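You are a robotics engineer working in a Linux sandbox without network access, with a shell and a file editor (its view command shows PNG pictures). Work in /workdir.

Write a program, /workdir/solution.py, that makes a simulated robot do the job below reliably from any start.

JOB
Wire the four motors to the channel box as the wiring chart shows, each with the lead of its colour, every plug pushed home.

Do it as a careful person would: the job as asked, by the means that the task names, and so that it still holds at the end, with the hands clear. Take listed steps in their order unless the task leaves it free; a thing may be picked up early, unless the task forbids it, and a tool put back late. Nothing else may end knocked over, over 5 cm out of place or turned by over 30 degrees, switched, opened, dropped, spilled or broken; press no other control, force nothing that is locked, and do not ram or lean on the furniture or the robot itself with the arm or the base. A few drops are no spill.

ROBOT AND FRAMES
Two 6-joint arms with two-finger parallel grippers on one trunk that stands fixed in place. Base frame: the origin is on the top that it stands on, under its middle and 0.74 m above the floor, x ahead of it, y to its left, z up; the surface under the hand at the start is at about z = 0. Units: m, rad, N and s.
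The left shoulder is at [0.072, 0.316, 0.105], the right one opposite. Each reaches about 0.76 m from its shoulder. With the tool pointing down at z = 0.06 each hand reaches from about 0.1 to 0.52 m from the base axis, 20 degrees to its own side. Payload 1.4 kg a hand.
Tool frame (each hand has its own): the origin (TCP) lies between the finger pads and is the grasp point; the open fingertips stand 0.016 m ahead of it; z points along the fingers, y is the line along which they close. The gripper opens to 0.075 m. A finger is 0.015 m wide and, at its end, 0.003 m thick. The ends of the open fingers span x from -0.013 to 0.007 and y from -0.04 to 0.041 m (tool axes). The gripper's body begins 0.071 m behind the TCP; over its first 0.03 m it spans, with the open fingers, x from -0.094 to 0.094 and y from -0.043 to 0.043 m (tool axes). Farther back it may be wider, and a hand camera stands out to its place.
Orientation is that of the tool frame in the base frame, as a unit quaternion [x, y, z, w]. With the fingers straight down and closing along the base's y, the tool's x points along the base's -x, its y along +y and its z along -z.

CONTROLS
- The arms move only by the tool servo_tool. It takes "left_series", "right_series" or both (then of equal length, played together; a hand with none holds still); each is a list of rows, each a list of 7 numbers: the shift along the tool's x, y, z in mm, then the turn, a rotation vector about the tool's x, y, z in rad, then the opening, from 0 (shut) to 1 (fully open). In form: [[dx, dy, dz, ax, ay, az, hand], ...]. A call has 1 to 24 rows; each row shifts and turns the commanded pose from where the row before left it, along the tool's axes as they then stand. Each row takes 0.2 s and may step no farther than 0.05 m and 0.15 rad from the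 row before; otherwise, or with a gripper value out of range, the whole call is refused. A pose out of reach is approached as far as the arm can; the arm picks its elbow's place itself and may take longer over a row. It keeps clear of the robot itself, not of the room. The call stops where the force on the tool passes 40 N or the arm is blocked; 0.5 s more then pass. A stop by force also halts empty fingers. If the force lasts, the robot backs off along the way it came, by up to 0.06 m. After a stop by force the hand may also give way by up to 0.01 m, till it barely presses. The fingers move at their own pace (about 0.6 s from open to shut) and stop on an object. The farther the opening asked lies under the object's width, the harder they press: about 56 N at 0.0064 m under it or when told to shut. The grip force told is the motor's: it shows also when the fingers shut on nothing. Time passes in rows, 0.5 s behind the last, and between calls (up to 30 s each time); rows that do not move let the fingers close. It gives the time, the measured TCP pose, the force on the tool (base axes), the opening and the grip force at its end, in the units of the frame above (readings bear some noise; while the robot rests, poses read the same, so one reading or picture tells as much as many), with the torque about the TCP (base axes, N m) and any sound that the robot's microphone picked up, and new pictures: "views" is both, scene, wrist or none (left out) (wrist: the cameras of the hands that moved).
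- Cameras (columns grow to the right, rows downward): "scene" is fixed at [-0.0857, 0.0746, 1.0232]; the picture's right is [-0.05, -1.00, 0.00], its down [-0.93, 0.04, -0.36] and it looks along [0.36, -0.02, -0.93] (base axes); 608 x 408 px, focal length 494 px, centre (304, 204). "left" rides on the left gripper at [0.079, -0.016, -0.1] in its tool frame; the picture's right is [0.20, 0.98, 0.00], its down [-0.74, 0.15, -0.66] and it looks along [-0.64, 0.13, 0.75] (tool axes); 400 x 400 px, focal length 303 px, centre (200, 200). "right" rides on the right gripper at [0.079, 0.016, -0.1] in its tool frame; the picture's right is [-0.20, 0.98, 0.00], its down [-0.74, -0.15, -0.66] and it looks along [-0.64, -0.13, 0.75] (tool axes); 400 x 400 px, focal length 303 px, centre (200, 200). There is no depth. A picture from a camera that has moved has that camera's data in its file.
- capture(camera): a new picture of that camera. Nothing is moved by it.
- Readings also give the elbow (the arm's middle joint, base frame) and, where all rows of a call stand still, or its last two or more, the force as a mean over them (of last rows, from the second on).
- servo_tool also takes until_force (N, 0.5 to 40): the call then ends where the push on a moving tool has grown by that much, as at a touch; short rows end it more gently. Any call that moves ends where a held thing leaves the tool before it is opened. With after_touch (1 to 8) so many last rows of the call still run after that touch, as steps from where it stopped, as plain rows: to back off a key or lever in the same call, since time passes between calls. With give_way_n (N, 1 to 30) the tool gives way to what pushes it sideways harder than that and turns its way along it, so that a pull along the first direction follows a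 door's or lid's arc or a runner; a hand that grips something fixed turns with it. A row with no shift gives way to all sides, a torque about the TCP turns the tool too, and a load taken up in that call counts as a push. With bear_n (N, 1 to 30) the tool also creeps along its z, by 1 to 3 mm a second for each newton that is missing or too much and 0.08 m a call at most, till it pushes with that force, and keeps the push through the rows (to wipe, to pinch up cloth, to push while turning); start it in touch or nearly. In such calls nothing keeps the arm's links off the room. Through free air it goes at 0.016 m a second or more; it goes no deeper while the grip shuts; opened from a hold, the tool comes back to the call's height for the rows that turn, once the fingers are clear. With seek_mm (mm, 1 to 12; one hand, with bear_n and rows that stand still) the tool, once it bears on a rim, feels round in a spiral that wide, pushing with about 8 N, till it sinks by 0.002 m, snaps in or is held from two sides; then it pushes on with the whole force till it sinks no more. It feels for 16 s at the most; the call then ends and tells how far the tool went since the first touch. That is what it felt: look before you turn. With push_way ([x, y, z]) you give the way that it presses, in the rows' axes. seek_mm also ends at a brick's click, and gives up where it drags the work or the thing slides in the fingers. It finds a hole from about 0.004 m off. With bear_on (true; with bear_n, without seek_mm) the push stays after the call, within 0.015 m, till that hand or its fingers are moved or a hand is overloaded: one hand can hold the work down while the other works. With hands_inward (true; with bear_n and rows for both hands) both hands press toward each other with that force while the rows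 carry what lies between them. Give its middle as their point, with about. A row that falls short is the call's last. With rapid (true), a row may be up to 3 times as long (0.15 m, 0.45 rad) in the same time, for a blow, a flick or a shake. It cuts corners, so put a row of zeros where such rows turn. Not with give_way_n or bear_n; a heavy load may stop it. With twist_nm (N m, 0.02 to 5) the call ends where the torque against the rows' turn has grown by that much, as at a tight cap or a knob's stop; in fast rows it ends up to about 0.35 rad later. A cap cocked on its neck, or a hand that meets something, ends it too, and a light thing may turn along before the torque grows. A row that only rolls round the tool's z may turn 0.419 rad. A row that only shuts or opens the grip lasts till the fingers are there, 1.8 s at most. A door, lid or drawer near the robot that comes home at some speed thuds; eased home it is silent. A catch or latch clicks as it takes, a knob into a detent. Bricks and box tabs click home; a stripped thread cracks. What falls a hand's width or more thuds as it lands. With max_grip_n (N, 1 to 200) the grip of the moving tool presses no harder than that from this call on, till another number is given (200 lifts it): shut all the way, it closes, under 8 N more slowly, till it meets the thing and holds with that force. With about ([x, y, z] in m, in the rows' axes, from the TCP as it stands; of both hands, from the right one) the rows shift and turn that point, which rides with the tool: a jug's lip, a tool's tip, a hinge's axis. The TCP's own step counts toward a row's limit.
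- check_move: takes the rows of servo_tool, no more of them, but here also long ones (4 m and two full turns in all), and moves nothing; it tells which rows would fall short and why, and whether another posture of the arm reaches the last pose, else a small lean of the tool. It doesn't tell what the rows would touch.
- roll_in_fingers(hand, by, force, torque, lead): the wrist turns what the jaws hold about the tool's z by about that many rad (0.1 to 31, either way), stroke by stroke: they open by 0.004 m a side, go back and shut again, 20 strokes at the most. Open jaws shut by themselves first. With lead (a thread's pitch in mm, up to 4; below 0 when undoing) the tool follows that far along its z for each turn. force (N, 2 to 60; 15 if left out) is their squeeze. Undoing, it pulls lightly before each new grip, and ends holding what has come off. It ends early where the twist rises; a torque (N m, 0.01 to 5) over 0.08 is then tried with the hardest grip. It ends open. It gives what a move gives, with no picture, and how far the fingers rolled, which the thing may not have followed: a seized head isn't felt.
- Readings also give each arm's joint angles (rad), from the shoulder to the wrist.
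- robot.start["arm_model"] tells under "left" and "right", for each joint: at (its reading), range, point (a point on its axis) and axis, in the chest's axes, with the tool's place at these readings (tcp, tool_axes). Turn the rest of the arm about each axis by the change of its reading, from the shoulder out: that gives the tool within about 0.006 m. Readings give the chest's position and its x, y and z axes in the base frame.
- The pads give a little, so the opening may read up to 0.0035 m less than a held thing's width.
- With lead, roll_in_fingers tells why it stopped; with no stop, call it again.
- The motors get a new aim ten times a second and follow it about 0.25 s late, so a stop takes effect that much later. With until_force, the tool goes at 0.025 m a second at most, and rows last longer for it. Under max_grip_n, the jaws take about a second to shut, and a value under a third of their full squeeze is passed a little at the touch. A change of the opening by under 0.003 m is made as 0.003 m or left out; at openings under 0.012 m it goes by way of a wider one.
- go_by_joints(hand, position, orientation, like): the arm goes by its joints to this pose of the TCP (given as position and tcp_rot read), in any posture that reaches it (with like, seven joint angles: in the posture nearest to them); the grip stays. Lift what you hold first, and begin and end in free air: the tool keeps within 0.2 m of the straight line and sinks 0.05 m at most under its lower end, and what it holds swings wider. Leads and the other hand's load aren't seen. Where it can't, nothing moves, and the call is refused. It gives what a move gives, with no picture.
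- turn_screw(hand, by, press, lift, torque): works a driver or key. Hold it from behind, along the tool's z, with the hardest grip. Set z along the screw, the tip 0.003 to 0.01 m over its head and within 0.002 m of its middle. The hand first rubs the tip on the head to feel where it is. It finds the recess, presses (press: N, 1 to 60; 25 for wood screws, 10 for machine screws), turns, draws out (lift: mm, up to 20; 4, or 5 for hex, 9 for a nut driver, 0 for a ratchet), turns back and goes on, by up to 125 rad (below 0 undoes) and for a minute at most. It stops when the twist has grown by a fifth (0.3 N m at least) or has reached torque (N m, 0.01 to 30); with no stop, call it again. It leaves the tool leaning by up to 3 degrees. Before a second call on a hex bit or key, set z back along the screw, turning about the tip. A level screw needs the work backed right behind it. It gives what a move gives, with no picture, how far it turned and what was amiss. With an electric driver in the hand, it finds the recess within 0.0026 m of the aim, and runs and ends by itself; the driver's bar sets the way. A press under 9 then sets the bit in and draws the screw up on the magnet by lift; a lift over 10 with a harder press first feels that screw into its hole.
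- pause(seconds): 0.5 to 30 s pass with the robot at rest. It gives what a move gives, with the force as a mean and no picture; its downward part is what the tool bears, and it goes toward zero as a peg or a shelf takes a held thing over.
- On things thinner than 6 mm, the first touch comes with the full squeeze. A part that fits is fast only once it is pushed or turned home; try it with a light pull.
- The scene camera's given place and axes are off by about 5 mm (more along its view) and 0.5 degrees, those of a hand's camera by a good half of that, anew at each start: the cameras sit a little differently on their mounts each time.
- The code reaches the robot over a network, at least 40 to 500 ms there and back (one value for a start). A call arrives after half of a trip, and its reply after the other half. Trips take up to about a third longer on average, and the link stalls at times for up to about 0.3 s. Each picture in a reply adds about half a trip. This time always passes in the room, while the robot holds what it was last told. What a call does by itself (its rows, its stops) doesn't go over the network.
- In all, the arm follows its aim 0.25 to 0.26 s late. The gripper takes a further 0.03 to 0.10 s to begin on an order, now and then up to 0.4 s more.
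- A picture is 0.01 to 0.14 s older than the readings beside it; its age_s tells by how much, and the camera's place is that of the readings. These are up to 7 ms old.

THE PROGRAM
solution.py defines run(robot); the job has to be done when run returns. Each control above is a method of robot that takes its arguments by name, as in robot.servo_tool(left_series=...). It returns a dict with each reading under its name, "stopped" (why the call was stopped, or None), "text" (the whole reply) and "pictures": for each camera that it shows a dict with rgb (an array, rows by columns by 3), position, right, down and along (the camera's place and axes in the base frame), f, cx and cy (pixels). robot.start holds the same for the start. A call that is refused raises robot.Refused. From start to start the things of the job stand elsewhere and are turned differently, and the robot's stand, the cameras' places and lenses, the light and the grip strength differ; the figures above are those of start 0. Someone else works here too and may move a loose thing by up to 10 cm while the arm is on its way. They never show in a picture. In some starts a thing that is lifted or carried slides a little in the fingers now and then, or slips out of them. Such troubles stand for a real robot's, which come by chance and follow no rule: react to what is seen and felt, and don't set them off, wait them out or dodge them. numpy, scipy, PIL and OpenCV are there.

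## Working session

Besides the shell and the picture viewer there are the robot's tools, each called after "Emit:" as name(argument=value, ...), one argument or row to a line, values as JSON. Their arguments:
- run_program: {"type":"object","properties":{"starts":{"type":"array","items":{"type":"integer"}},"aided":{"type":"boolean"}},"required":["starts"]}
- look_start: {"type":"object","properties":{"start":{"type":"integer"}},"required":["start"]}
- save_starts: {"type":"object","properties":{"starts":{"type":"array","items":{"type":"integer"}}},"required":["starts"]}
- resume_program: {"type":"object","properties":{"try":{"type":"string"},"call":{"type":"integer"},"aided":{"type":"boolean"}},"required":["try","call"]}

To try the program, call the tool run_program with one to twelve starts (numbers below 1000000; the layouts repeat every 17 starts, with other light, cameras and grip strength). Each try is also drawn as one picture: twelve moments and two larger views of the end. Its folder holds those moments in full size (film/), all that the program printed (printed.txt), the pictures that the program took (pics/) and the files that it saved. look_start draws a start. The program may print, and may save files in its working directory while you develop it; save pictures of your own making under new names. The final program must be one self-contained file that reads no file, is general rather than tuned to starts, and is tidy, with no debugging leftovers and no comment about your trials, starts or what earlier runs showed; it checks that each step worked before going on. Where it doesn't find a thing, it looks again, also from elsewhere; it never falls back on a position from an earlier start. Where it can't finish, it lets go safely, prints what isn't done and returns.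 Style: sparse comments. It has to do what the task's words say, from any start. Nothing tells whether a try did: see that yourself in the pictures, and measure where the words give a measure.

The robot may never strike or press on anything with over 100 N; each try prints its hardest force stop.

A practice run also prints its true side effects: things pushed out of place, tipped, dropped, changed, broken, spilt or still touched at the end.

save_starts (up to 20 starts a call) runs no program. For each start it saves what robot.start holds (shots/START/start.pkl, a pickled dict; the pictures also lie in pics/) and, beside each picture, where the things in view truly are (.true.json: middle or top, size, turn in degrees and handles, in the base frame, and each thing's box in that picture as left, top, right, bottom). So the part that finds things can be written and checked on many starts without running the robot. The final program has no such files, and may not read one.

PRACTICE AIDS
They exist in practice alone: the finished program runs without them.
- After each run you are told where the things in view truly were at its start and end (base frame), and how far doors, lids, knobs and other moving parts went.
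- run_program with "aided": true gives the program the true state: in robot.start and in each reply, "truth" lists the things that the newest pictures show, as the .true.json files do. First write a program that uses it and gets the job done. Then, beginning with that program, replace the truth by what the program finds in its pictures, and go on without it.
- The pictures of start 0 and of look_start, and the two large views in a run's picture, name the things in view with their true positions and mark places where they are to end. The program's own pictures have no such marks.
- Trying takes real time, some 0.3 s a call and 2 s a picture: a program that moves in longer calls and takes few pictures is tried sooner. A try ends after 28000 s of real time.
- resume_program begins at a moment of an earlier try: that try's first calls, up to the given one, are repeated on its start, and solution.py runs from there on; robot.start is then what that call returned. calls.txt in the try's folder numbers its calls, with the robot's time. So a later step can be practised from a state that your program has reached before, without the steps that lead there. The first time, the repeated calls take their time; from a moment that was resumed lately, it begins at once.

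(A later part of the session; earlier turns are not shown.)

View /workdir/v/a.png

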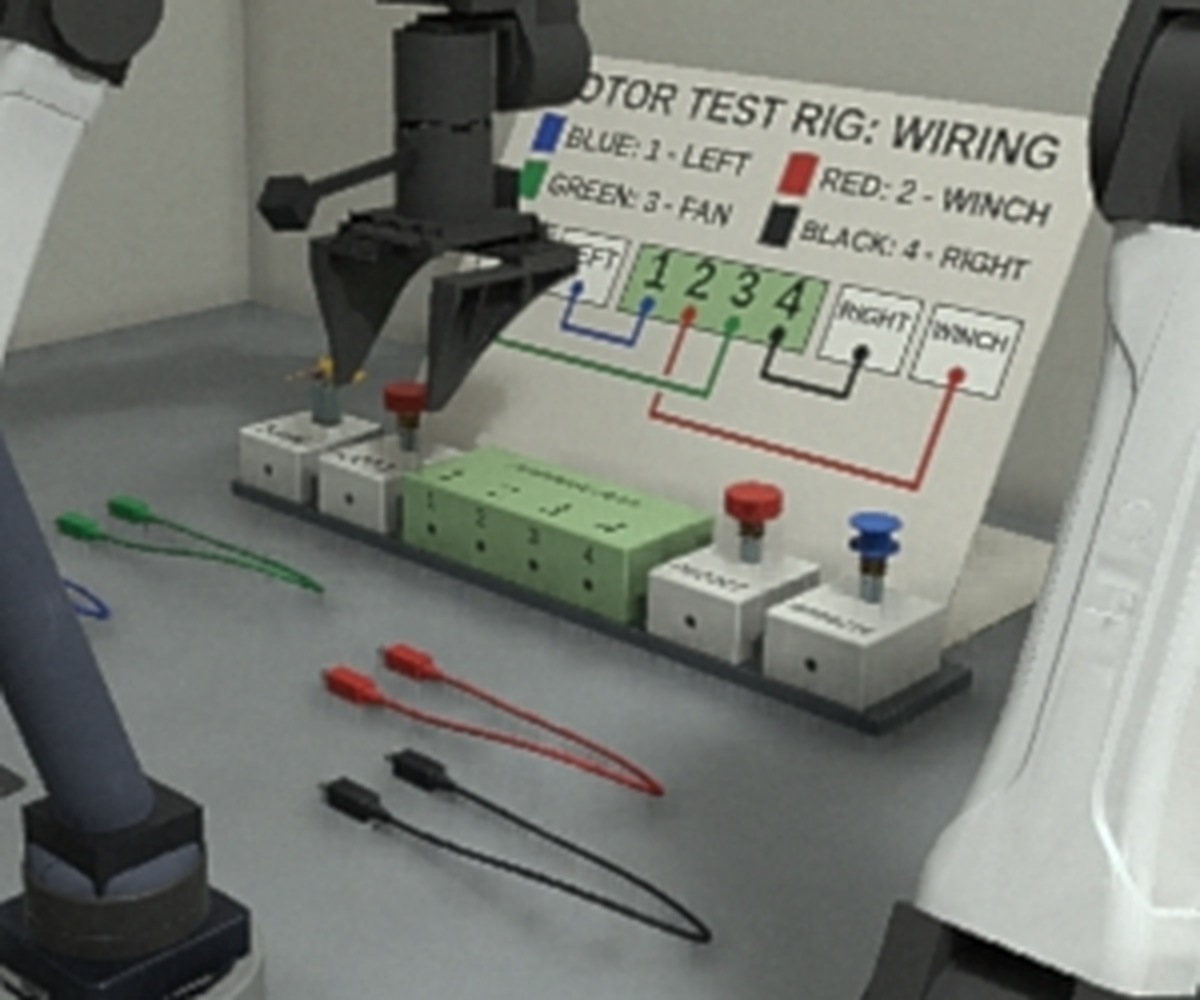

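View /workdir/v/b.png

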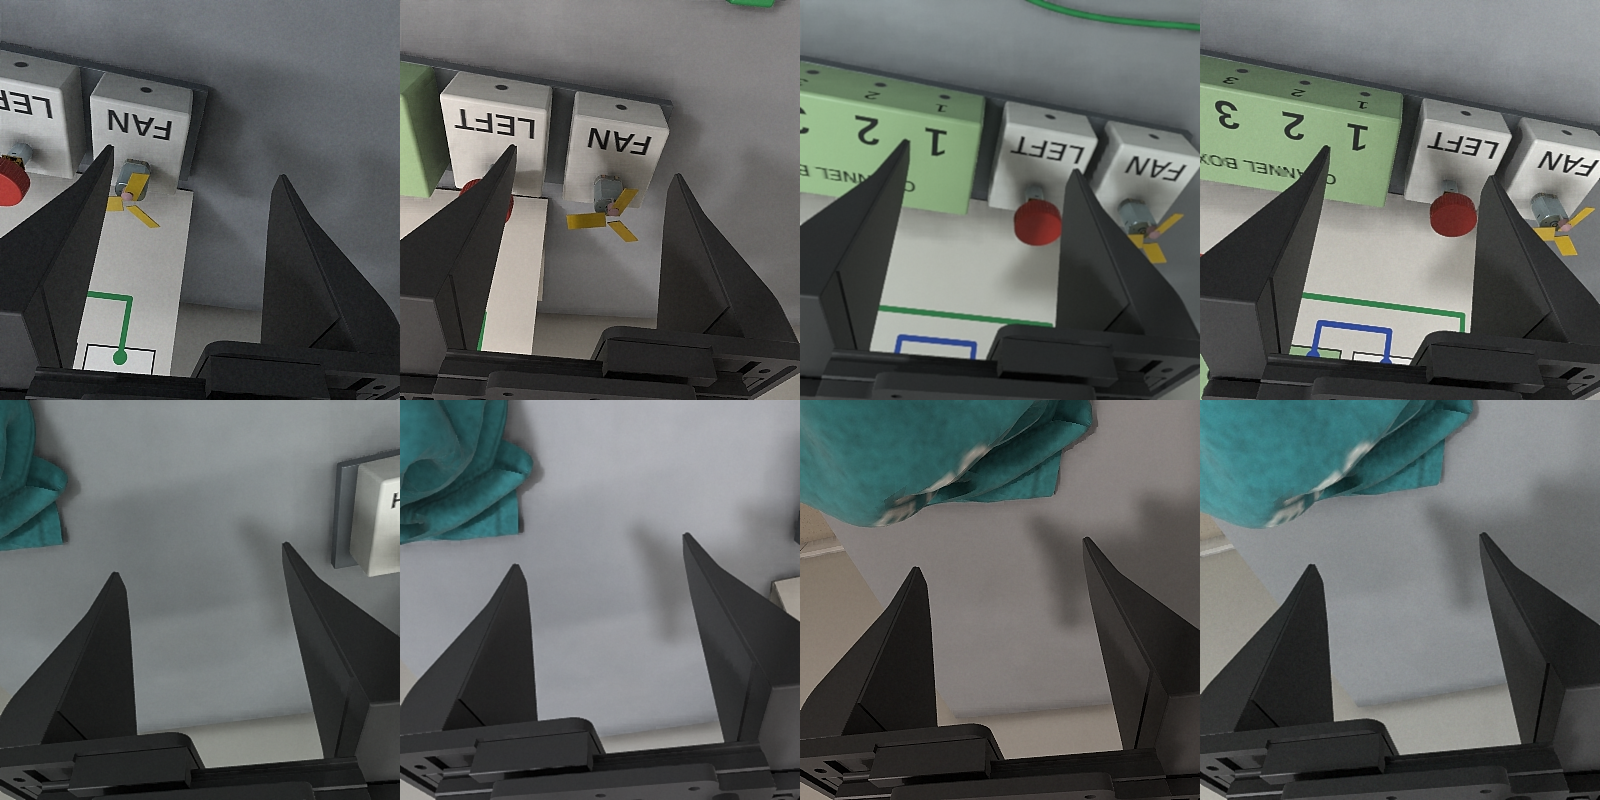

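```bash
cd /workdir; cat > solution.py <<'EOF'
import numpy as np, pickle, time
from scipy.spatial.transform import Rotation as Rot
LOG=[]
def orient(yaw, pitch=0., roll=0.):
    return (Rot.from_euler('z',yaw,degrees=True)*Rot.from_euler('x',roll,degrees=True)*Rot.from_euler('y',180-pitch,degrees=True)).as_matrix()
class Arm:
    def __init__(s,robot,h):
        s.r=robot; s.h=h; s.take(robot.start); s.cp=s.p.copy(); s.cR=s.R.copy(); s.g=1.
    def take(s,o):
        s.o=o; s.p=np.array(o[s.h+'_position']); s.R=Rot.from_quat(o[s.h+'_tcp_rot']).as_matrix()
    def move(s,p=None,R=None,g=None,views=None,step=0.03,**kw):
        p=s.cp if p is None else np.array(p,float); R=s.cR if R is None else R
        if g is not None: s.g=g
        rv=Rot.from_matrix(s.cR.T@R).as_rotvec()
        n=int(max(1,np.ceil(np.linalg.norm(p-s.cp)/step),np.ceil(np.linalg.norm(rv)/0.14)))
        rows=[]; Rk=s.cR
        for k in range(n):
            rows.append(list(Rk.T@(p-s.cp)/n*1000)+list(rv/n)+[s.g]); Rk=Rk@Rot.from_rotvec(rv/n).as_matrix()
        if views: kw['views']=views
        t=time.time()
        o=s.r.servo_tool(**{s.h+'_series':[[float(x) for x in r] for r in rows]},**kw)
        s.cp=p; s.cR=R; s.take(o); LOG.append(o)
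        print(s.h,n,'cmd',p.round(4),'err',((s.p-p)*1000).round(1),np.degrees(Rot.from_matrix(s.R@R.T).as_rotvec()).round(1),'F',o[s.h+'_force'],o['stopped'],o['clock'],round(time.time()-t,1))
        return o
def run(robot):
    L=Arm(robot,'left'); Rr=Arm(robot,'right')
    o=L.move([0.30,0.25,0.14],orient(0,20),views='wrist'); print(o['text']); print(o.get('truth'))
    for k in range(3): L.move()
    for k in range(6): L.move(L.cp+[0,-0.001,0])
    for k in range(6): L.move(L.cp+[0,0.001,0])
    for k in range(6): L.move(L.cp+[0,0,0.001])
    for k in range(6): L.move(L.cp+[0,0,-0.001])
    L.move([0.33,0.15,0.08],orient(0,25),views='wrist')
    o=L.move([0.34,0.02,0.06],orient(0,25),views='both'); print(o['text']); print(o.get('truth'))
    L.move([0.34,0.02,0.06],orient(0,25),g=0.16,views='wrist')
    L.move([0.34,0.02,0.06],orient(0,25),g=0.16,views='wrist')
    L.move([0.3,0.19,0.07],orient(70,20),g=1,views='wrist')
    L.move([0.283,0.184,0.04],orient(80,20),g=0.5,views='wrist')
    pickle.dump(LOG,open('log.pkl','wb'))
EOF
```

```text
(no output)
```

Emit:
run_program(
  starts=[7],
  aided=true,
)

```text
start 7: the program ran to its end; ended at 38 s after 34 calls; force stops 0; side effects: none; picture: runs/003_start7/film.png
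truly, at the start (base frame, m): blue lead middle [0.226, 0.173, 0.01]; blue plug middle [0.197, 0.279, 0.006], turned 28.0 degrees; blue plug middle [0.236, 0.284, 0.006], turned 15.0 degrees; red lead middle [0.275, -0.139, 0.01]; red plug middle [0.259, -0.03, 0.006], turned 20.0 degrees; red plug middle [0.299, -0.03, 0.006], turned 8.0 degrees; green lead middle [0.304, 0.077, 0.01]; green plug middle [0.283, 0.184, 0.006], turned 23.0 degrees; green plug middle [0.322, 0.186, 0.006], turned 11.0 degrees; black lead middle [0.219, -0.145, 0.01]; black plug middle [0.183, -0.041, 0.006], turned 31.0 degrees; black plug middle [0.223, -0.034, 0.006], turned 18.0 degrees; teal club t-shirt middle [0.319, -0.531, 0.032], its own corners (two of the hem, then the upper outer ends) [[0.315, -0.452, 0.001], [0.323, -0.524, 0.001], [0.221, -0.58, 0.001], [0.396, -0.476, 0.001]], the middle of its top edge [0.297, -0.615, 0.005], 20% lying open; motor test rig middle [0.445, 0.0, 0.045], turned -90.0 degrees; wiring chart middle [0.6, 0.0, 0.133], turned -90.0 degrees
truly, at the end (base frame, m): blue lead middle [0.226, 0.173, 0.01]; blue plug middle [0.197, 0.279, 0.006], turned 28.0 degrees; blue plug middle [0.236, 0.284, 0.006], turned 15.0 degrees; red lead middle [0.275, -0.139, 0.01]; red plug middle [0.259, -0.03, 0.006], turned 20.0 degrees; red plug middle [0.299, -0.03, 0.006], turned 8.0 degrees; green lead middle [0.304, 0.077, 0.01]; green plug middle [0.283, 0.184, 0.006], turned 23.0 degrees; green plug middle [0.322, 0.186, 0.006], turned 11.0 degrees; black lead middle [0.219, -0.145, 0.01]; black plug middle [0.183, -0.041, 0.006], turned 31.0 degrees; black plug middle [0.223, -0.034, 0.006], turned 18.0 degrees; motor test rig middle [0.445, 0.0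, 0.045], turned -90.0 degrees; teal club t-shirt middle [0.319, -0.531, 0.032], its own corners (two of the hem, then the upper outer ends) [[0.315, -0.452, 0.001], [0.323, -0.524, 0.001], [0.221, -0.58, 0.001], [0.396, -0.476, 0.001]], the middle of its top edge [0.297, -0.615, 0.005], 20% lying open; wiring chart middle [0.6, 0.0, 0.133], turned -90.0 degrees
_elbow: [0.1928, -0.2992, 0.343]
left joints allow a turn about the tool's z of: [2.967, -1.222]
chest position: [-0.0, -0.0, 0.1051]
chest axes: [[1.0, 0.0, 0.0], [0.0, 1.0, 0.0], [0.0, 0.0, 1.0]]
[{'name': 'blue lead', 'centre': [0.226, 0.173, 0.01], 'corners': [[0.199, 0.258, 0.006], [0.217, 0.101, 0.021], [0.244, 0.103, 0.006], [0.239, 0.263, 0.006]], 'top_z': 0.026}, {'name': 'red lead', 'centre': [0.275, -0.139, 0.01], 'corners': [[0.257, -0.209, 0.021], [0.284, -0.21, 0.006], [0.299, -0.051, 0.006], [0.259, -0.051, 0.006]], 'top_z': 0.026}, {'name': 'red plug', 'centre': [0.259, -0.03, 0.006], 'size': [0.012, 0.012, 0.046], 'yaw': 20.0, 'tilt': 90, 'foot_top_z': [0.0, 0.012]}, {'name': 'red plug', 'centre': [0.299, -0.03, 0.006], 'size': [0.012, 0.012, 0.046], 'yaw': 8.0, 'tilt': 90, 'foot_top_z': [0.0, 0.012]}, {'name': 'green lead', 'centre': [0.304, 0.077, 0.01], 'corners': [[0.289, 0.005, 0.021], [0.316, 0.005, 0.006], [0.323, 0.165, 0.006], [0.284, 0.163, 0.006]], 'top_z': 0.026}, {'name': 'black lead', 'centre': [0.219, -0.145, 0.01], 'corners': [[0.187, -0.062, 0.006], [0.213, -0.218, 0.021], [0.24, -0.214, 0.006], [0.226, -0.055, 0.006]], 'top_z': 0.026}, {'name': 'black plug', 'centre': [0.183, -0.041, 0.006], 'size': [0.012, 0.012, 0.046], 'yaw': 31.0, 'tilt': 90, 'foot_top_z': [0.0, 0.012]}, {'name': 'black plug', 'centre': [0.223, -0.034, 0.006], 'size': [0.012, 0.012, 0.046], 'yaw': 18.0, 'tilt':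 90, 'foot_top_z': [0.0, 0.012]}, {'name': 'motor test rig', 'centre': [0.445, 0.0, 0.045], 'size': [0.49, 0.085, 0.09], 'yaw': -90.0, 'tilt': 0, 'foot_top_z': [0.0, 0.09]}, {'name': 'wiring chart', 'centre': [0.6, 0.0, 0.133], 'size': [0.42, 0.193, 0.265], 'yaw': -90.0, 'tilt': 0, 'foot_top_z': [0.0, 0.265]}, {'name': 'teal club t-shirt', 'centre': [0.319, -0.531, 0.032], 'corners': [[0.202, -0.578, 0.008], [0.275, -0.63, 0.002], [0.419, -0.46, 0.004], [0.37, -0.43, 0.004]], 'top_z': 0.111, 'own_corners': [[0.315, -0.452, 0.001], [0.323, -0.524, 0.001], [0.221, -0.58, 0.001], [0.396, -0.476, 0.001]], 'lies_open': 0.2, 'neck': [0.297, -0.615, 0.005]}]
left 1 cmd [0.34 0.02 0.06] err [-1.6 -1.5  2.5] [-1.2  0.2 -1.1] F [-5.1, 6.4, -1.7] None 32.8 1.2
left 1 cmd [0.34 0.02 0.06] err [-1.5 -1.6  2.6] [-1.2  0.2 -1.1] F [-4.2, 6.5, -2.4] None 33.8 0.8
left 9 cmd [0.3  0.19 0.07] err [ 7.7 -4.3 -0.7] [ 0.4 -0.8 -2. ] F [6.9, -4.7, 1.8] None 36.5 2.0
left 2 cmd [0.283 0.184 0.04 ] err [-0.6  5.   3.6] [ 1.4  0.7 -1.8] F [4.1, -1.2, 3.0] None 37.8 1.3
```

```bash
cd /workdir; ls -R runs/003_start7 | head -60; cut -c1-220 runs/003_start7/printed.txt; head -5 runs/003_start7/calls.txt | cut -c1-300
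cat > mont.py <<'EOF'
import sys
from PIL import Image
def mont(files,out,cols=3,scale=1.0):
    ims=[Image.open(f).convert('RGB') for f in files]
    ims=[i.resize((int(i.width*scale),int(i.height*scale)),Image.LANCZOS) for i in ims]
    w=max(i.width for i in ims); h=max(i.height for i in ims)
    W=Image.new('RGB',(w*min(cols,len(ims)),h*((len(ims)+cols-1)//cols)))
    for k,i in enumerate(ims): W.paste(i,((k%cols)*w,(k//cols)*h))
    W.save(out)
if __name__=='__main__':
    mont(sys.argv[4:],sys.argv[1],int(sys.argv[2]),float(sys.argv[3]))
EOF
python3 mont.py v/a.png 3 1.3 $(ls runs/003_start7/pics/*left.png | tail -7 | sed 5d)
```

```text
runs/003_start7:
calls.txt
film
film.png
log.pkl
pics
printed.txt
solution.py

runs/003_start7/film:
00_0s.png
01_5s.png
02_5s.png
03_11s.png
04_17s.png
05_23s.png
06_23s.png
07_29s.png
08_31s.png
09_37s.png
10_37s.png
11_38s.png

runs/003_start7/pics:
000_left.json
000_left.png
000_right.json
000_right.png
000_scene.json
000_scene.png
001_left.json
001_left.png
033_left.json
033_left.png
035_left.json
035_left.png
035_scene.json
035_scene.png
036_left.json
036_left.png
037_left.json
037_left.png
038_left.json
038_left.png
040_left.json
040_left.png
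left 4 cmd [0.3  0.25 0.14] err [-6.5  0.4 -0.3] [-0.7  2.1 -1.8] F [4.2, 1.4, 4.8] None 1.5 1.1
clock: 1.5
left_position: [0.2935, 0.2504, 0.1397]
left_tcp_rot: [0.014, 0.988, -0.009, 0.156]
left_force: [4.2, 1.4, 4.8]
left_wrist_torque: [-0.07, 0.15, -0.16]
left_finger_gap: 0.075
left_grasp_force: 0.0
left_joint angles: [0.208, -0.248, 0.0, 1.976, 1.103, 1.613, 0.173]
left_elbow: [0.016, 0.309, 0.3611]
right_position: [0.3998, -0.2926, 0.1224]
right_tcp_rot: [0.004, 1.0, 0.01, -0.003]
right_force: [0.2, 0.3, 0.4]
right_wrist_torque: [0.01, 0.01, 0.01]
right_finger_gap: 0.075
right_grasp_force: 0.0
right_joint angles: [0.009, 0.443, 0.0, 1.292, 1.412, 1.55, 0.017]
right_elbow: [0.1928, -0.2992, 0.343]
left joints allow a turn about the tool's z of: [2.443, -1.92]
chest position: [-0.0, -0.0, 0.1051]
chest axes: [[1.0, 0.0, 0.0], [0.0, 1.0, 0.0], [0.0, 0.0, 1.0]]
[{'name': 'blue lead', 'centre': [0.226, 0.173, 0.01], 'corners': [[0.199, 0.258, 0.006], [0.217, 0.101, 0.021], [0.244, 0.103, 0.006], [0.239, 0.263, 0.006]], 'top_z': 0.026}, {'name': 'blue plug', 'centre': [0.197, 0.2
left 1 cmd [0.3  0.25 0.14] err [-2.5  0.4 -0.5] [-0.7  1.1 -0.9] F [5.1, 0.1, 4.5] None 2.6 0.6
left 1 cmd [0.3  0.25 0.14] err [-2.6  0.4 -0.6] [-0.7  1.1 -0.9] F [4.9, -0.1, 4.2] None 3.5 0.5
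left 1 cmd [0.3  0.25 0.14] err [-2.7  0.4 -0.7] [-0.7  1.1 -0.9] F [4.6, -0.1, 4.2] None 4.5 0.6
left 1 cmd [0.3   0.249 0.14 ] err [-2.8  0.6 -0.7] [-0.7  1.1 -0.8] F [3.9, 1.5, 4.1] None 5.5 0.5
left 1 cmd [0.3   0.248 0.14 ] err [-3.1  0.6 -0.7] [-0.7  1.1 -0.8] F [3.1, 0.6, 2.2] None 6.4 1.0
left 1 cmd [0.3   0.247 0.14 ] err [-3.   0.9 -0.5] [-0.7  1.1 -0.7] F [3.0, 1.1, 2.7] None 7.4 0.8
left 1 cmd [0.3   0.246 0.14 ] err [-3.3  0.  -0.6] [-0.6  1.1 -0.7] F [1.6, 1.4, 2.0] None 8.3 0.7
left 1 cmd [0.3   0.245 0.14 ] err [-3.9 -0.3 -0.6] [-0.6  1.1 -0.8] F [2.5, 1.5, 2.3] None 9.2 0.6
left 1 cmd [0.3   0.244 0.14 ] err [-3.9  0.4 -0.7] [-0.6  1.1 -0.7] F [1.3, 1.7, 0.7] None 10.2 0.5
left 1 cmd [0.3   0.245 0.14 ] err [-3.9 -0.5 -0.7] [-0.6  1.1 -0.7] F [1.7, 0.9, 0.9] None 11.2 0.4
left 1 cmd [0.3   0.246 0.14 ] err [-3.8 -1.2 -0.7] [-0.6  1.1 -0.7] F [-0.6, -0.1, 1.0] None 12.1 0.7
left 1 cmd [0.3   0.247 0.14 ] err [-3.9 -1.6 -0.8] [-0.6  1.1 -0.6] F [1.4, -0.2, 1.3] None 13.1 0.5
left 1 cmd [0.3   0.248 0.14 ] err [-3.8 -2.3 -0.8] [-0.6  1.1 -0.6] F [1.6, -1.0, 2.2] None 14.0 0.5
left 1 cmd [0.3   0.249 0.14 ] err [-3.5 -2.9 -0.8] [-0.6  1.1 -0.5] F [2.4, -2.4, 1.0] None 15.1 0.5
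left 1 cmd [0.3  0.25 0.14] err [-3.4 -3.3 -0.9] [-0.5  1.1 -0.3] F [0.9, -1.6, 1.8] None 16.0 0.4
left 1 cmd [0.3   0.25  0.141] err [-3.3 -2.4 -1.6] [-0.6  1.1 -0.1] F [0.9, -1.7, 0.6] None 17.0 0.5
left 1 cmd [0.3   0.25  0.142] err [-3.3 -2.4 -2.5] [-0.6  1.1 -0.1] F [0.9, -0.7, -0.6] None 18.0 0.7
left 1 cmd [0.3   0.25  0.143] err [-3.3 -2.3 -3.5] [-0.6  1.1 -0.1] F [-0.6, -1.4, -1.9] None 18.9 0.4
left 1 cmd [0.3   0.25  0.144] err [-3.2 -2.3 -4.4] [-0.6  1.  -0.1] F [-0.9, -1.7, -1.6] None 19.9 0.5
left 1 cmd [0.3   0.25  0.145] err [-3.1 -2.2 -5.3] [-0.6  1.  -0.1] F [-1.3, -1.7, -4.0] None 21.0 0.5
left 1 cmd [0.3   0.25  0.146] err [-3.1 -2.4 -6.2] [-0.6  1.  -0.1] F [-0.7, -0.4, -4.2] None 21.9 0.4
left 1 cmd [0.3   0.25  0.145] err [-3.  -2.4 -5.1] [-0.6  1.  -0.1] F [-1.4, 0.0, -3.4] None 22.9 0.6
left 1 cmd [0.3   0.25  0.144] err [-2.8 -2.4 -4.2] [-0.6  1.  -0.1] F [0.1, -1.4, -2.7] None 23.8 1.2
left 1 cmd [0.3   0.25  0.143] err [-2.8 -2.6 -3.2] [-0.6  0.9 -0.1] F [0.8, -1.1, -0.9] None 24.9 0.6
left 1 cmd [0.3   0.25  0.142] err [-2.7 -2.6 -2.1] [-0.6  0.9 -0.1] F [0.8, -0.5, -1.6] None 25.8 0.5
left 1 cmd [0.3   0.25  0.141] err [-2.7 -2.4 -1.1] [-0.6  0.9 -0.1] F [0.5, -1.4, 0.5] None 26.7 0.5
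left 1 cmd [0.3  0.25 0.14] err [-2.7 -2.3 -0.2] [-0.6  0.9 -0.1] F [2.5, -0.7, 0.6] None 27.6 0.4
left 5 cmd [0.33 0.15 0.08] err [-3.6 -0.4  5.2] [-0.4  1.1 -1.7] F [-0.2, 1.9, 3.9] None 29.4 1.5
left 5 cmd [0.34 0.02 0.06] err [-0.7 -3.8  2.7] [-1.6 -0.1 -1.7] F [-5.6, 8.4, -2.6] None 31.2 2.1
clock: 31.2
left_position: [0.3393, 0.0162, 0.0627]
left_tcp_rot: [0.011, 0.976, -0.017, 0.217]
left_force: [-5.6, 8.4, -2.6]
left_wrist_torque: [-0.17, -0.03, -0.14]
left_finger_gap: 0.075
left_grasp_force: 0.1
left_joint angles: [0.841, 0.319, 0.0, 1.707, 0.785, 1.866, 0.77]
left_elbow: [0.1291, 0.2231, 0.3559]
right_position: [0.3997, -0.2927, 0.1224]
right_tcp_rot: [0.004, 1.0, 0.01, -0.003]
right_force: [-0.3, 1.0, -0.1]
right_wrist_torque: [0.01, -0.02, 0.01]
right_finger_gap: 0.075
right_grasp_force: 0.1
right_joint angles: [0.009, 0.443, 0.0, 1.292, 1.412, 1.55, 0.017]
right_elbow: [0.1928, -0.2992, 0.343]
left joints allow a turn about the tool's z of: [2.967, -1.222]
chest position: [-0.0, -0.0, 0.1051]
chest axes: [[1.0, 0.0, 0.0], [0.0, 1.0, 0.0], [0.0, 0.0, 1.0]]
[{'name': 'blue lead', 'centre': [0.226, 0.173, 0.01], 'corners': [[0.199, 0.258, 0.006], [0.217, 0.101, 0.021], [0.244, 0.103, 0.006], [0.239, 0.263, 0.006]], 'top_z': 0.026}, {'name': 'red lead', 'centre': [0.275, -0.1
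left 1 cmd [0.34 0.02 0.06] err [-1.6 -1.5  2.5] [-1.2  0.2 -1.1] F [-5.1, 6.4, -1.7] None 32.8 1.2
left 1 cmd [0.34 0.02 0.06] err [-1.5 -1.6  2.6] [-1.2  0.2 -1.1] F [-4.2, 6.5, -2.4] None 33.8 0.8
left 9 cmd [0.3  0.19 0.07] err [ 7.7 -4.3 -0.7] [ 0.4 -0.8 -2. ] F [6.9, -4.7, 1.8] None 36.5 2.0
left 2 cmd [0.283 0.184 0.04 ] err [-0.6  5.   3.6] [ 1.4  0.7 -1.8] F [4.1, -1.2, 3.0] None 37.8 1.3
1 1.5 s servo_tool
2 2.6 s servo_tool
3 3.5 s servo_tool
4 4.5 s servo_tool
5 5.5 s servo_tool
```

View /workdir/v/a.png

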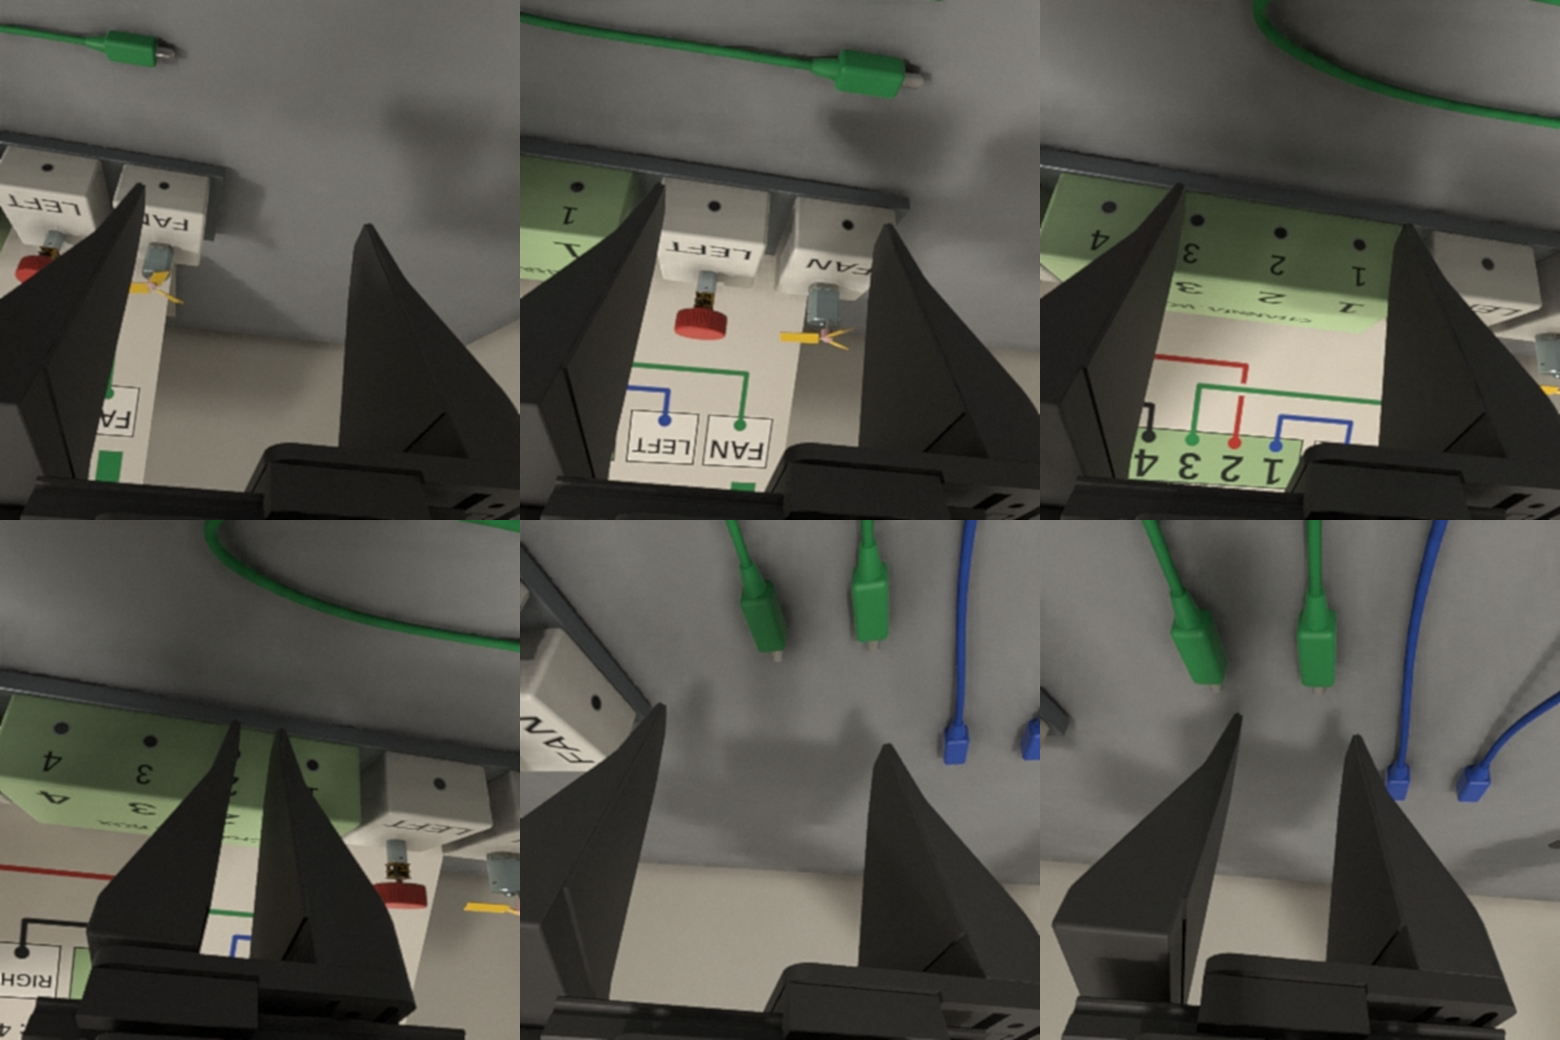

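View /workdir/runs/003_start7/film.png

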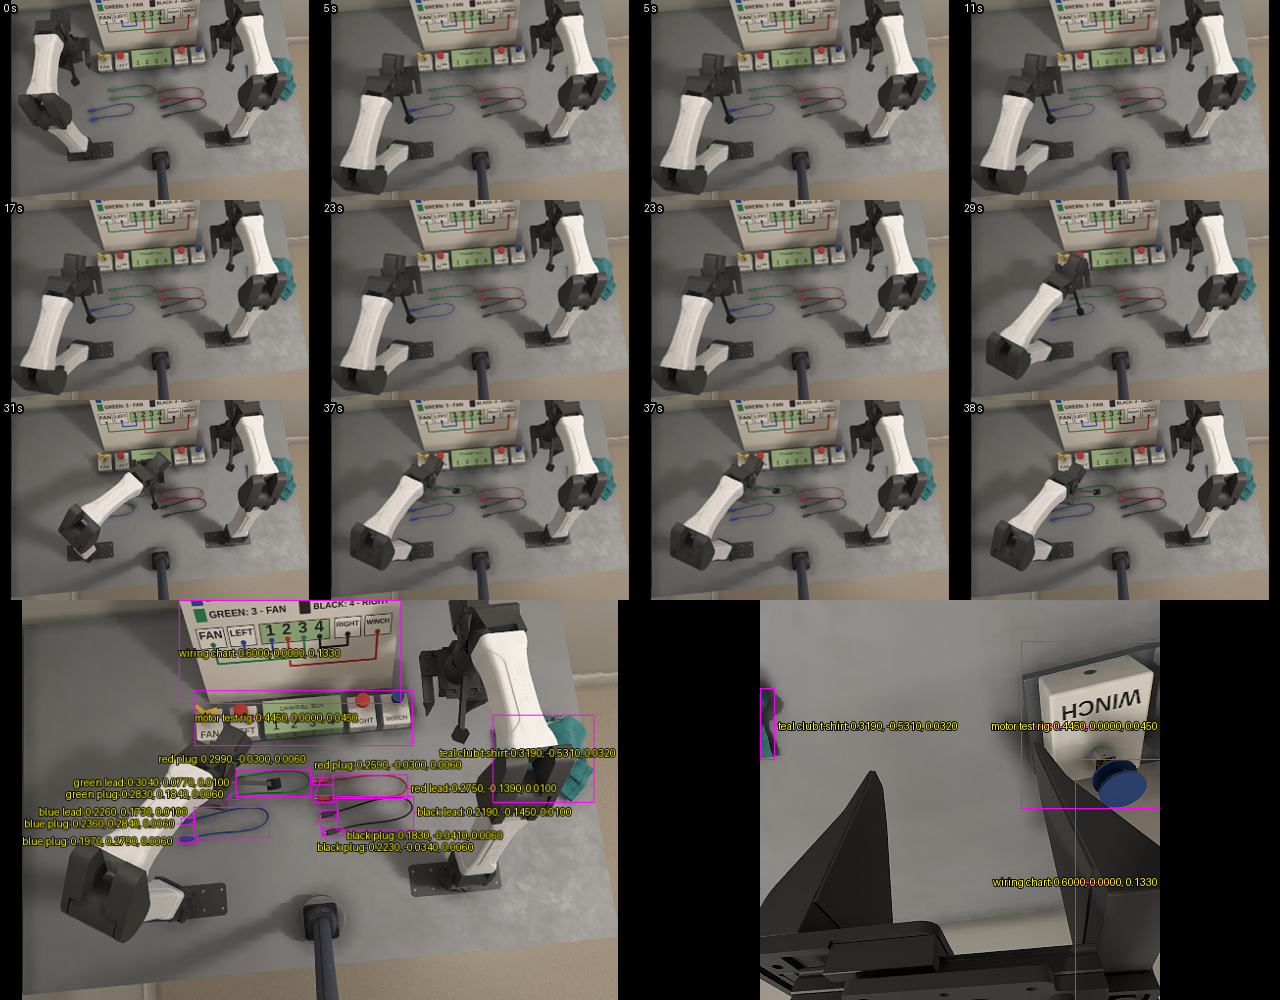

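```bash
cd /workdir; cat > kin.py <<'EOF'
import numpy as np
from scipy.spatial.transform import Rotation as Rot
def rot(v):
    a=np.linalg.norm(v)
    if a<1e-12: return np.eye(3)
    x,y,z=v/a; K=np.array([[0,-z,y],[z,0,-x],[-y,x,0]])
    return np.eye(3)+np.sin(a)*K+(1-np.cos(a))*K@K
def rotvec(R): return Rot.from_matrix(R).as_rotvec()
def orient(yaw, pitch=0., roll=0.):
    return (Rot.from_euler('z',yaw,degrees=True)*Rot.from_euler('x',roll,degrees=True)*Rot.from_euler('y',180-pitch,degrees=True)).as_matrix()
J=[0,1,3,4,5,6]
class Kin:
    def __init__(s,start,h):
        m=start['arm_model'][h]; c=np.array(start['chest position'])
        s.q0=np.array(m['at'])[J]; s.pt=np.array(m['point'])[J]+c; s.ax=np.array(m['axis'])[J]
        s.ax/=np.linalg.norm(s.ax,axis=1)[:,None]
        s.rng=np.array(m['range'])[J]; s.p0=np.array(m['tcp'])+c
        s.R0=Rot.from_matrix(np.array(m['tool_axes']).T).as_matrix()
    def fk(s,q,jac=False):
        R=np.eye(3); t=np.zeros(3); A=[];P=[]
        for i in range(6):
            A.append(R@s.ax[i]); P.append(R@s.pt[i]+t)
            Ri=rot(s.ax[i]*(q[i]-s.q0[i])); t=R@(s.pt[i]-Ri@s.pt[i])+t; R=R@Ri
        p=R@s.p0+t
        if jac:
            A=np.array(A);P=np.array(P)
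            return p,R@s.R0,np.vstack([np.cross(A,p-P).T,A.T]),P
        return p,R@s.R0
    def ik(s,p,R,q=None):
        if q is None:
            q=np.array([0,0.4,1.4,1.2,1.57,0.])
            d=p-s.pt[0]; q[0]=np.arctan2(d[1],d[0])*s.ax[0][2]
        q=q.copy()
        for it in range(40):
            pp,RR,Jm,_=s.fk(q,True)
            e=np.r_[p-pp,0.2*rotvec(R@RR.T)]; Jm[3:]*=0.2
            if np.linalg.norm(e)<2e-5: return q
            dq=np.linalg.solve(Jm.T@Jm+1e-5*np.eye(6),Jm.T@e)
            q+=dq*min(1,0.5/np.abs(dq).max())
        return None
    def margin(s,q):
        return -9 if q is None else min((q-s.rng[:,0]).min(),(s.rng[:,1]-q).min())
EOF
python3 -c "
from kin import *
import pickle
np.set_printoptions(precision=4,suppress=True,linewidth=200)
st=pickle.load(open('shots/7/start.pkl','rb')); L=pickle.load(open('runs/003_start7/log.pkl','rb'))
k=Kin(st,'left')
for o in L[:1]+L[-7:]:
    q=np.array(o['left_joint angles'])[J]; p,R=k.fk(q)
    Rr=Rot.from_quat(o['left_tcp_rot']).as_matrix()
    print((p-o['left_position'])*1000,np.degrees(rotvec(R@Rr.T)))
    if o.get('pictures') and 'left' in o['pictures']:
        c=o['pictures']['left']; print('   ',Rr.T@(c['position']-o['left_position']),Rr.T@c['along'],Rr.T@c['right'])
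print(L[-1].keys())
for h in ['left','right']:
  k=Kin(st,h); print(k.rng); print(k.fk(np.array([0,0,np.pi/2,0,np.pi/2,0]),True))
for h in ['left','right']:
  k=Kin(st,h)
  for pitch in (10,20,30):
    print(h,pitch,'insert',[ (round(y,2),round(k.margin(k.ik(np.array([0.39,y,0.035]),orient(0,pitch))),2)) for y in np.arange(-0.25,0.45,0.05)])
" | sed 's/np.float64//g'
```

```text
[ 0.1097 -0.2477  0.0334] [0.0179 0.0103 0.0067]
    [ 0.0776 -0.0159 -0.1004] [-0.6422  0.1346  0.7546] [ 0.2041  0.979  -0.0009]
[-0.3859  0.1845  0.127 ] [ 0.063   0.0654 -0.016 ]
[ 0.1709 -0.3935  0.0741] [-0.0881 -0.0182  0.0299]
    [ 0.0776 -0.0159 -0.1002] [-0.6426  0.1344  0.7543] [ 0.2048  0.9789 -0.    ]
[ 0.2834 -0.0677  0.0998] [-0.0104 -0.0454  0.072 ]
    [ 0.0776 -0.0159 -0.1004] [-0.642   0.1341  0.7548] [ 0.2037  0.979  -0.0007]
[ 0.0958 -0.253   0.3706] [-0.0151 -0.0384  0.0104]
    [ 0.0778 -0.016  -0.1003] [-0.6428  0.1341  0.7542] [0.2043 0.9788 0.0001]
[-0.0058 -0.2409  0.2725] [-0.0633 -0.0354  0.1143]
    [ 0.0778 -0.016  -0.1003] [-0.6429  0.1341  0.754 ] [0.2045 0.9788 0.0003]
[-0.1928  0.0348 -0.2366] [-0.0047  0.1185 -0.0311]
    [ 0.0776 -0.0166 -0.1005] [-0.6429  0.1332  0.7543] [ 0.2017  0.9795 -0.001 ]
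[ 0.0443  0.212  -0.3192] [0.0146 0.0306 0.0975]
    [ 0.0781 -0.0168 -0.1006] [-0.6426  0.1342  0.7544] [ 0.2029  0.9791 -0.0015]
dict_keys(['stopped', 'text', 'clock', 'left_position', 'left_tcp_rot', 'left_force', 'left_wrist_torque', 'left_finger_gap', 'left_grasp_force', 'left_joint angles', 'left_elbow', 'right_position', 'right_tcp_rot', 'right_force', 'right_wrist_torque', 'right_finger_gap', 'right_grasp_force', 'right_joint angles', 'right_elbow', "left joints allow a turn about the tool's z of", 'chest position', 'chest axes', 'truth', 'pictures'])
[[-2.5831  3.0194]
 [-1.5359  2.0595]
 [ 0.0349  3.0543]
 [-1.5359  1.5359]
 [ 0.0349  3.1067]
 [-2.0595  2.0595]]
(array([0.5654, 0.3   , 0.3852]), array([[ 0.0001, -0.0001,  1.    ],
       [-0.0001,  1.    ,  0.0001],
       [-1.    , -0.0001,  0.0001]]), array([[ 0.    ,  0.2801,  0.0161, -0.044 , -0.    ,  0.    ],
       [-0.5054,  0.    ,  0.    , -0.    ,  0.1664, -0.044 ],
       [ 0.    , -0.4854, -0.4854, -0.2404,  0.    , -0.    ],
       [ 0.    , -0.0001, -0.0001, -0.0001, -0.0002, -1.    ],
       [ 0.    ,  1.    ,  1.    ,  1.    , -0.    , -0.    ],
       [-1.    ,  0.    ,  0.    ,  0.    ,  1.    , -0.0002]]), array([[0.06  , 0.3   , 0.0642],
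       [0.08  , 0.3   , 0.1051],
       [0.08  , 0.3   , 0.3691],
       [0.325 , 0.3   , 0.4292],
       [0.399 , 0.3   , 0.4686],
       [0.4343, 0.3   , 0.4292]]))
[[-2.5831  3.0194]
 [-1.5359  2.0595]
 [ 0.0349  3.0543]
 [-1.5359  1.5359]
 [ 0.0349  3.1067]
 [-2.0595  2.0595]]
(array([ 0.5653, -0.3   ,  0.3851]), array([[ 0.    , -0.0001,  1.    ],
       [-0.    ,  1.    ,  0.0001],
       [-1.    , -0.    ,  0.    ]]), array([[-0.    ,  0.28  ,  0.016 , -0.044 ,  0.    , -0.    ],
       [ 0.5053,  0.    ,  0.    , -0.    , -0.1663,  0.0441],
       [ 0.    , -0.4853, -0.4853, -0.2403,  0.    , -0.    ],
       [ 0.    , -0.0001, -0.0001, -0.0001,  0.0001,  1.    ],
       [ 0.    ,  1.    ,  1.    ,  1.    , -0.    ,  0.0001],
       [ 1.    ,  0.    , -0.    , -0.    , -1.    ,  0.0001]]), array([[ 0.06  , -0.3   ,  0.0642],
       [ 0.08  , -0.3   ,  0.1051],
       [ 0.08  , -0.3   ,  0.3691],
       [ 0.325 , -0.3   ,  0.4291],
       [ 0.399 , -0.3   ,  0.4686],
       [ 0.4344, -0.3   ,  0.4291]]))
left 10 insert [((-0.25), -9), ((-0.2), -9), ((-0.15), -9), ((-0.1), -9), ((-0.05), (0.27)), ((-0.0), (0.43)), ((0.05), (0.53)), ((0.1), (0.6)), ((0.15), (0.64)), ((0.2), (0.68)), ((0.25), (0.7)), ((0.3), (0.7)), ((0.35), (0.7)), ((0.4), (0.68))]
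left 20 insert [((-0.25), -9), ((-0.2), -9), ((-0.15), -9), ((-0.1), (0.3)), ((-0.05), (0.52)), ((-0.0), (0.65)), ((0.05), (0.74)), ((0.1), (0.81)), ((0.15), (0.86)), ((0.2), (0.9)), ((0.25), (0.92)), ((0.3), (0.92)), ((0.35), (0.92)), ((0.4), (0.9))]
left 30 insert [((-0.25), -9), ((-0.2), -9), ((-0.15), -9), ((-0.1), (0.57)), ((-0.05), (0.74)), ((-0.0), (0.86)), ((0.05), (0.95)), ((0.1), (1.03)), ((0.15), (0.98)), ((0.2), (0.89)), ((0.25), (0.83)), ((0.3), (0.81)), ((0.35), (0.83)), ((0.4), (0.89))]
right 10 insert [((-0.25), (0.7)), ((-0.2), (0.68)), ((-0.15), (0.64)), ((-0.1), (0.6)), ((-0.05), (0.53)), ((-0.0), (0.43)), ((0.05), (0.27)), ((0.1), -9), ((0.15), -9), ((0.2), -9), ((0.25), -9), ((0.3), -9), ((0.35), -9), ((0.4), -9)]
right 20 insert [((-0.25), (0.92)), ((-0.2), (0.9)), ((-0.15), (0.86)), ((-0.1), (0.81)), ((-0.05), (0.74)), ((-0.0), (0.65)), ((0.05), (0.52)), ((0.1), (0.3)), ((0.15), -9), ((0.2), -9), ((0.25), -9), ((0.3), -9), ((0.35), -9), ((0.4), -9)]
right 30 insert [((-0.25), (0.83)), ((-0.2), (0.89)), ((-0.15), (0.98)), ((-0.1), (1.03)), ((-0.05), (0.95)), ((-0.0), (0.86)), ((0.05), (0.74)), ((0.1), (0.57)), ((0.15), -9), ((0.2), -9), ((0.25), -9), ((0.3), -9), ((0.35), -9), ((0.4), -9)]
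```

```bash
cd /workdir; cat > expbase.py <<'EOF'
import pickle, time
LOG=[]
class Arm:
    def __init__(s,robot,h):
        s.r=robot; s.h=h; s.take(robot.start); s.cp=s.p.copy(); s.cR=s.R.copy(); s.g=1.
    def take(s,o):
        s.o=o; s.p=np.array(o[s.h+'_position']); s.R=Rot.from_quat(o[s.h+'_tcp_rot']).as_matrix()
    def move(s,p=None,R=None,g=None,views=None,step=0.03,hold=0,**kw):
        p=s.cp if p is None else np.array(p,float); R=s.cR if R is None else R
        if g is not None: s.g=g
        rv=Rot.from_matrix(s.cR.T@R).as_rotvec()
        n=int(max(1,np.ceil(np.linalg.norm(p-s.cp)/step),np.ceil(np.linalg.norm(rv)/0.14)))
        rows=[]; Rk=s.cR
        for k in range(n):
            rows.append(list(Rk.T@(p-s.cp)/n*1000)+list(rv/n)+[s.g]); Rk=Rk@Rot.from_rotvec(rv/n).as_matrix()
        rows+=[[0]*6+[s.g]]*hold
        if views: kw['views']=views
        t=time.time()
        o=s.r.servo_tool(**{s.h+'_series':[[float(x) for x in r] for r in rows]},**kw)
        s.cp=p; s.cR=R; s.take(o); LOG.append(o)
        print(len(LOG),s.h,n,'cmd',p.round(4),'err',((s.p-p)*1000).round(1),np.degrees(Rot.from_matrix(s.R@R.T).as_rotvec()).round(1),'F',o[s.h+'_force'],o[s.h+'_finger_gap'],o['stopped'],o['clock'],round(time.time()-t,1))
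        return o
def truth(o,name): return [t for t in o['truth'] if t['name']==name]
EOF
cat > e2.py <<'EOF'
def run(robot):
    L=Arm(robot,'left'); Q=Arm(robot,'right')
    x,y,_=truth(robot.start,'motor test rig')[0]['centre']
    LOG.append(robot.start)
    Q.move(Q.cp+[0,0,0.05])
    L.move(L.cp+[0,0,0.05])
    for A,ys in ((L,(0.22,0.13,0.05,-0.03)),(Q,(-0.22,-0.13,-0.05,0.03))):
        for k,yy in enumerate(ys):
            A.move([x-0.07,y+yy,0.13],orient(0,10),views='wrist',hold=2)
            A.move([x-0.08,y+yy,0.06],orient(25*(-1)**k,22),views='wrist',hold=2)
            A.move([x-0.13,y+yy,0.10],orient(-20*(-1)**k,35),views='wrist',hold=2)
            A.move([x-0.02,y+yy,0.17],orient(0,25),views='wrist',hold=2)
        A.move([0.33,0.3*np.sign(ys[0]),0.17],orient(0,10))
    L.move([0.3,0.05,0.07],orient(0,0),g=0.16,hold=2)
    Q.move([0.3,-0.1,0.12],orient(90,35),views='wrist',hold=2)
    Q.move([0.3,-0.05,0.12],orient(90,40),views='wrist',hold=2)
    Q.move([0.3,-0.12,0.2],orient(90,45),views='wrist',hold=2)
    pickle.dump(LOG,open('log.pkl','wb'))
EOF
cat kin.py expbase.py e2.py > solution.py
```

```text
(no output)
```

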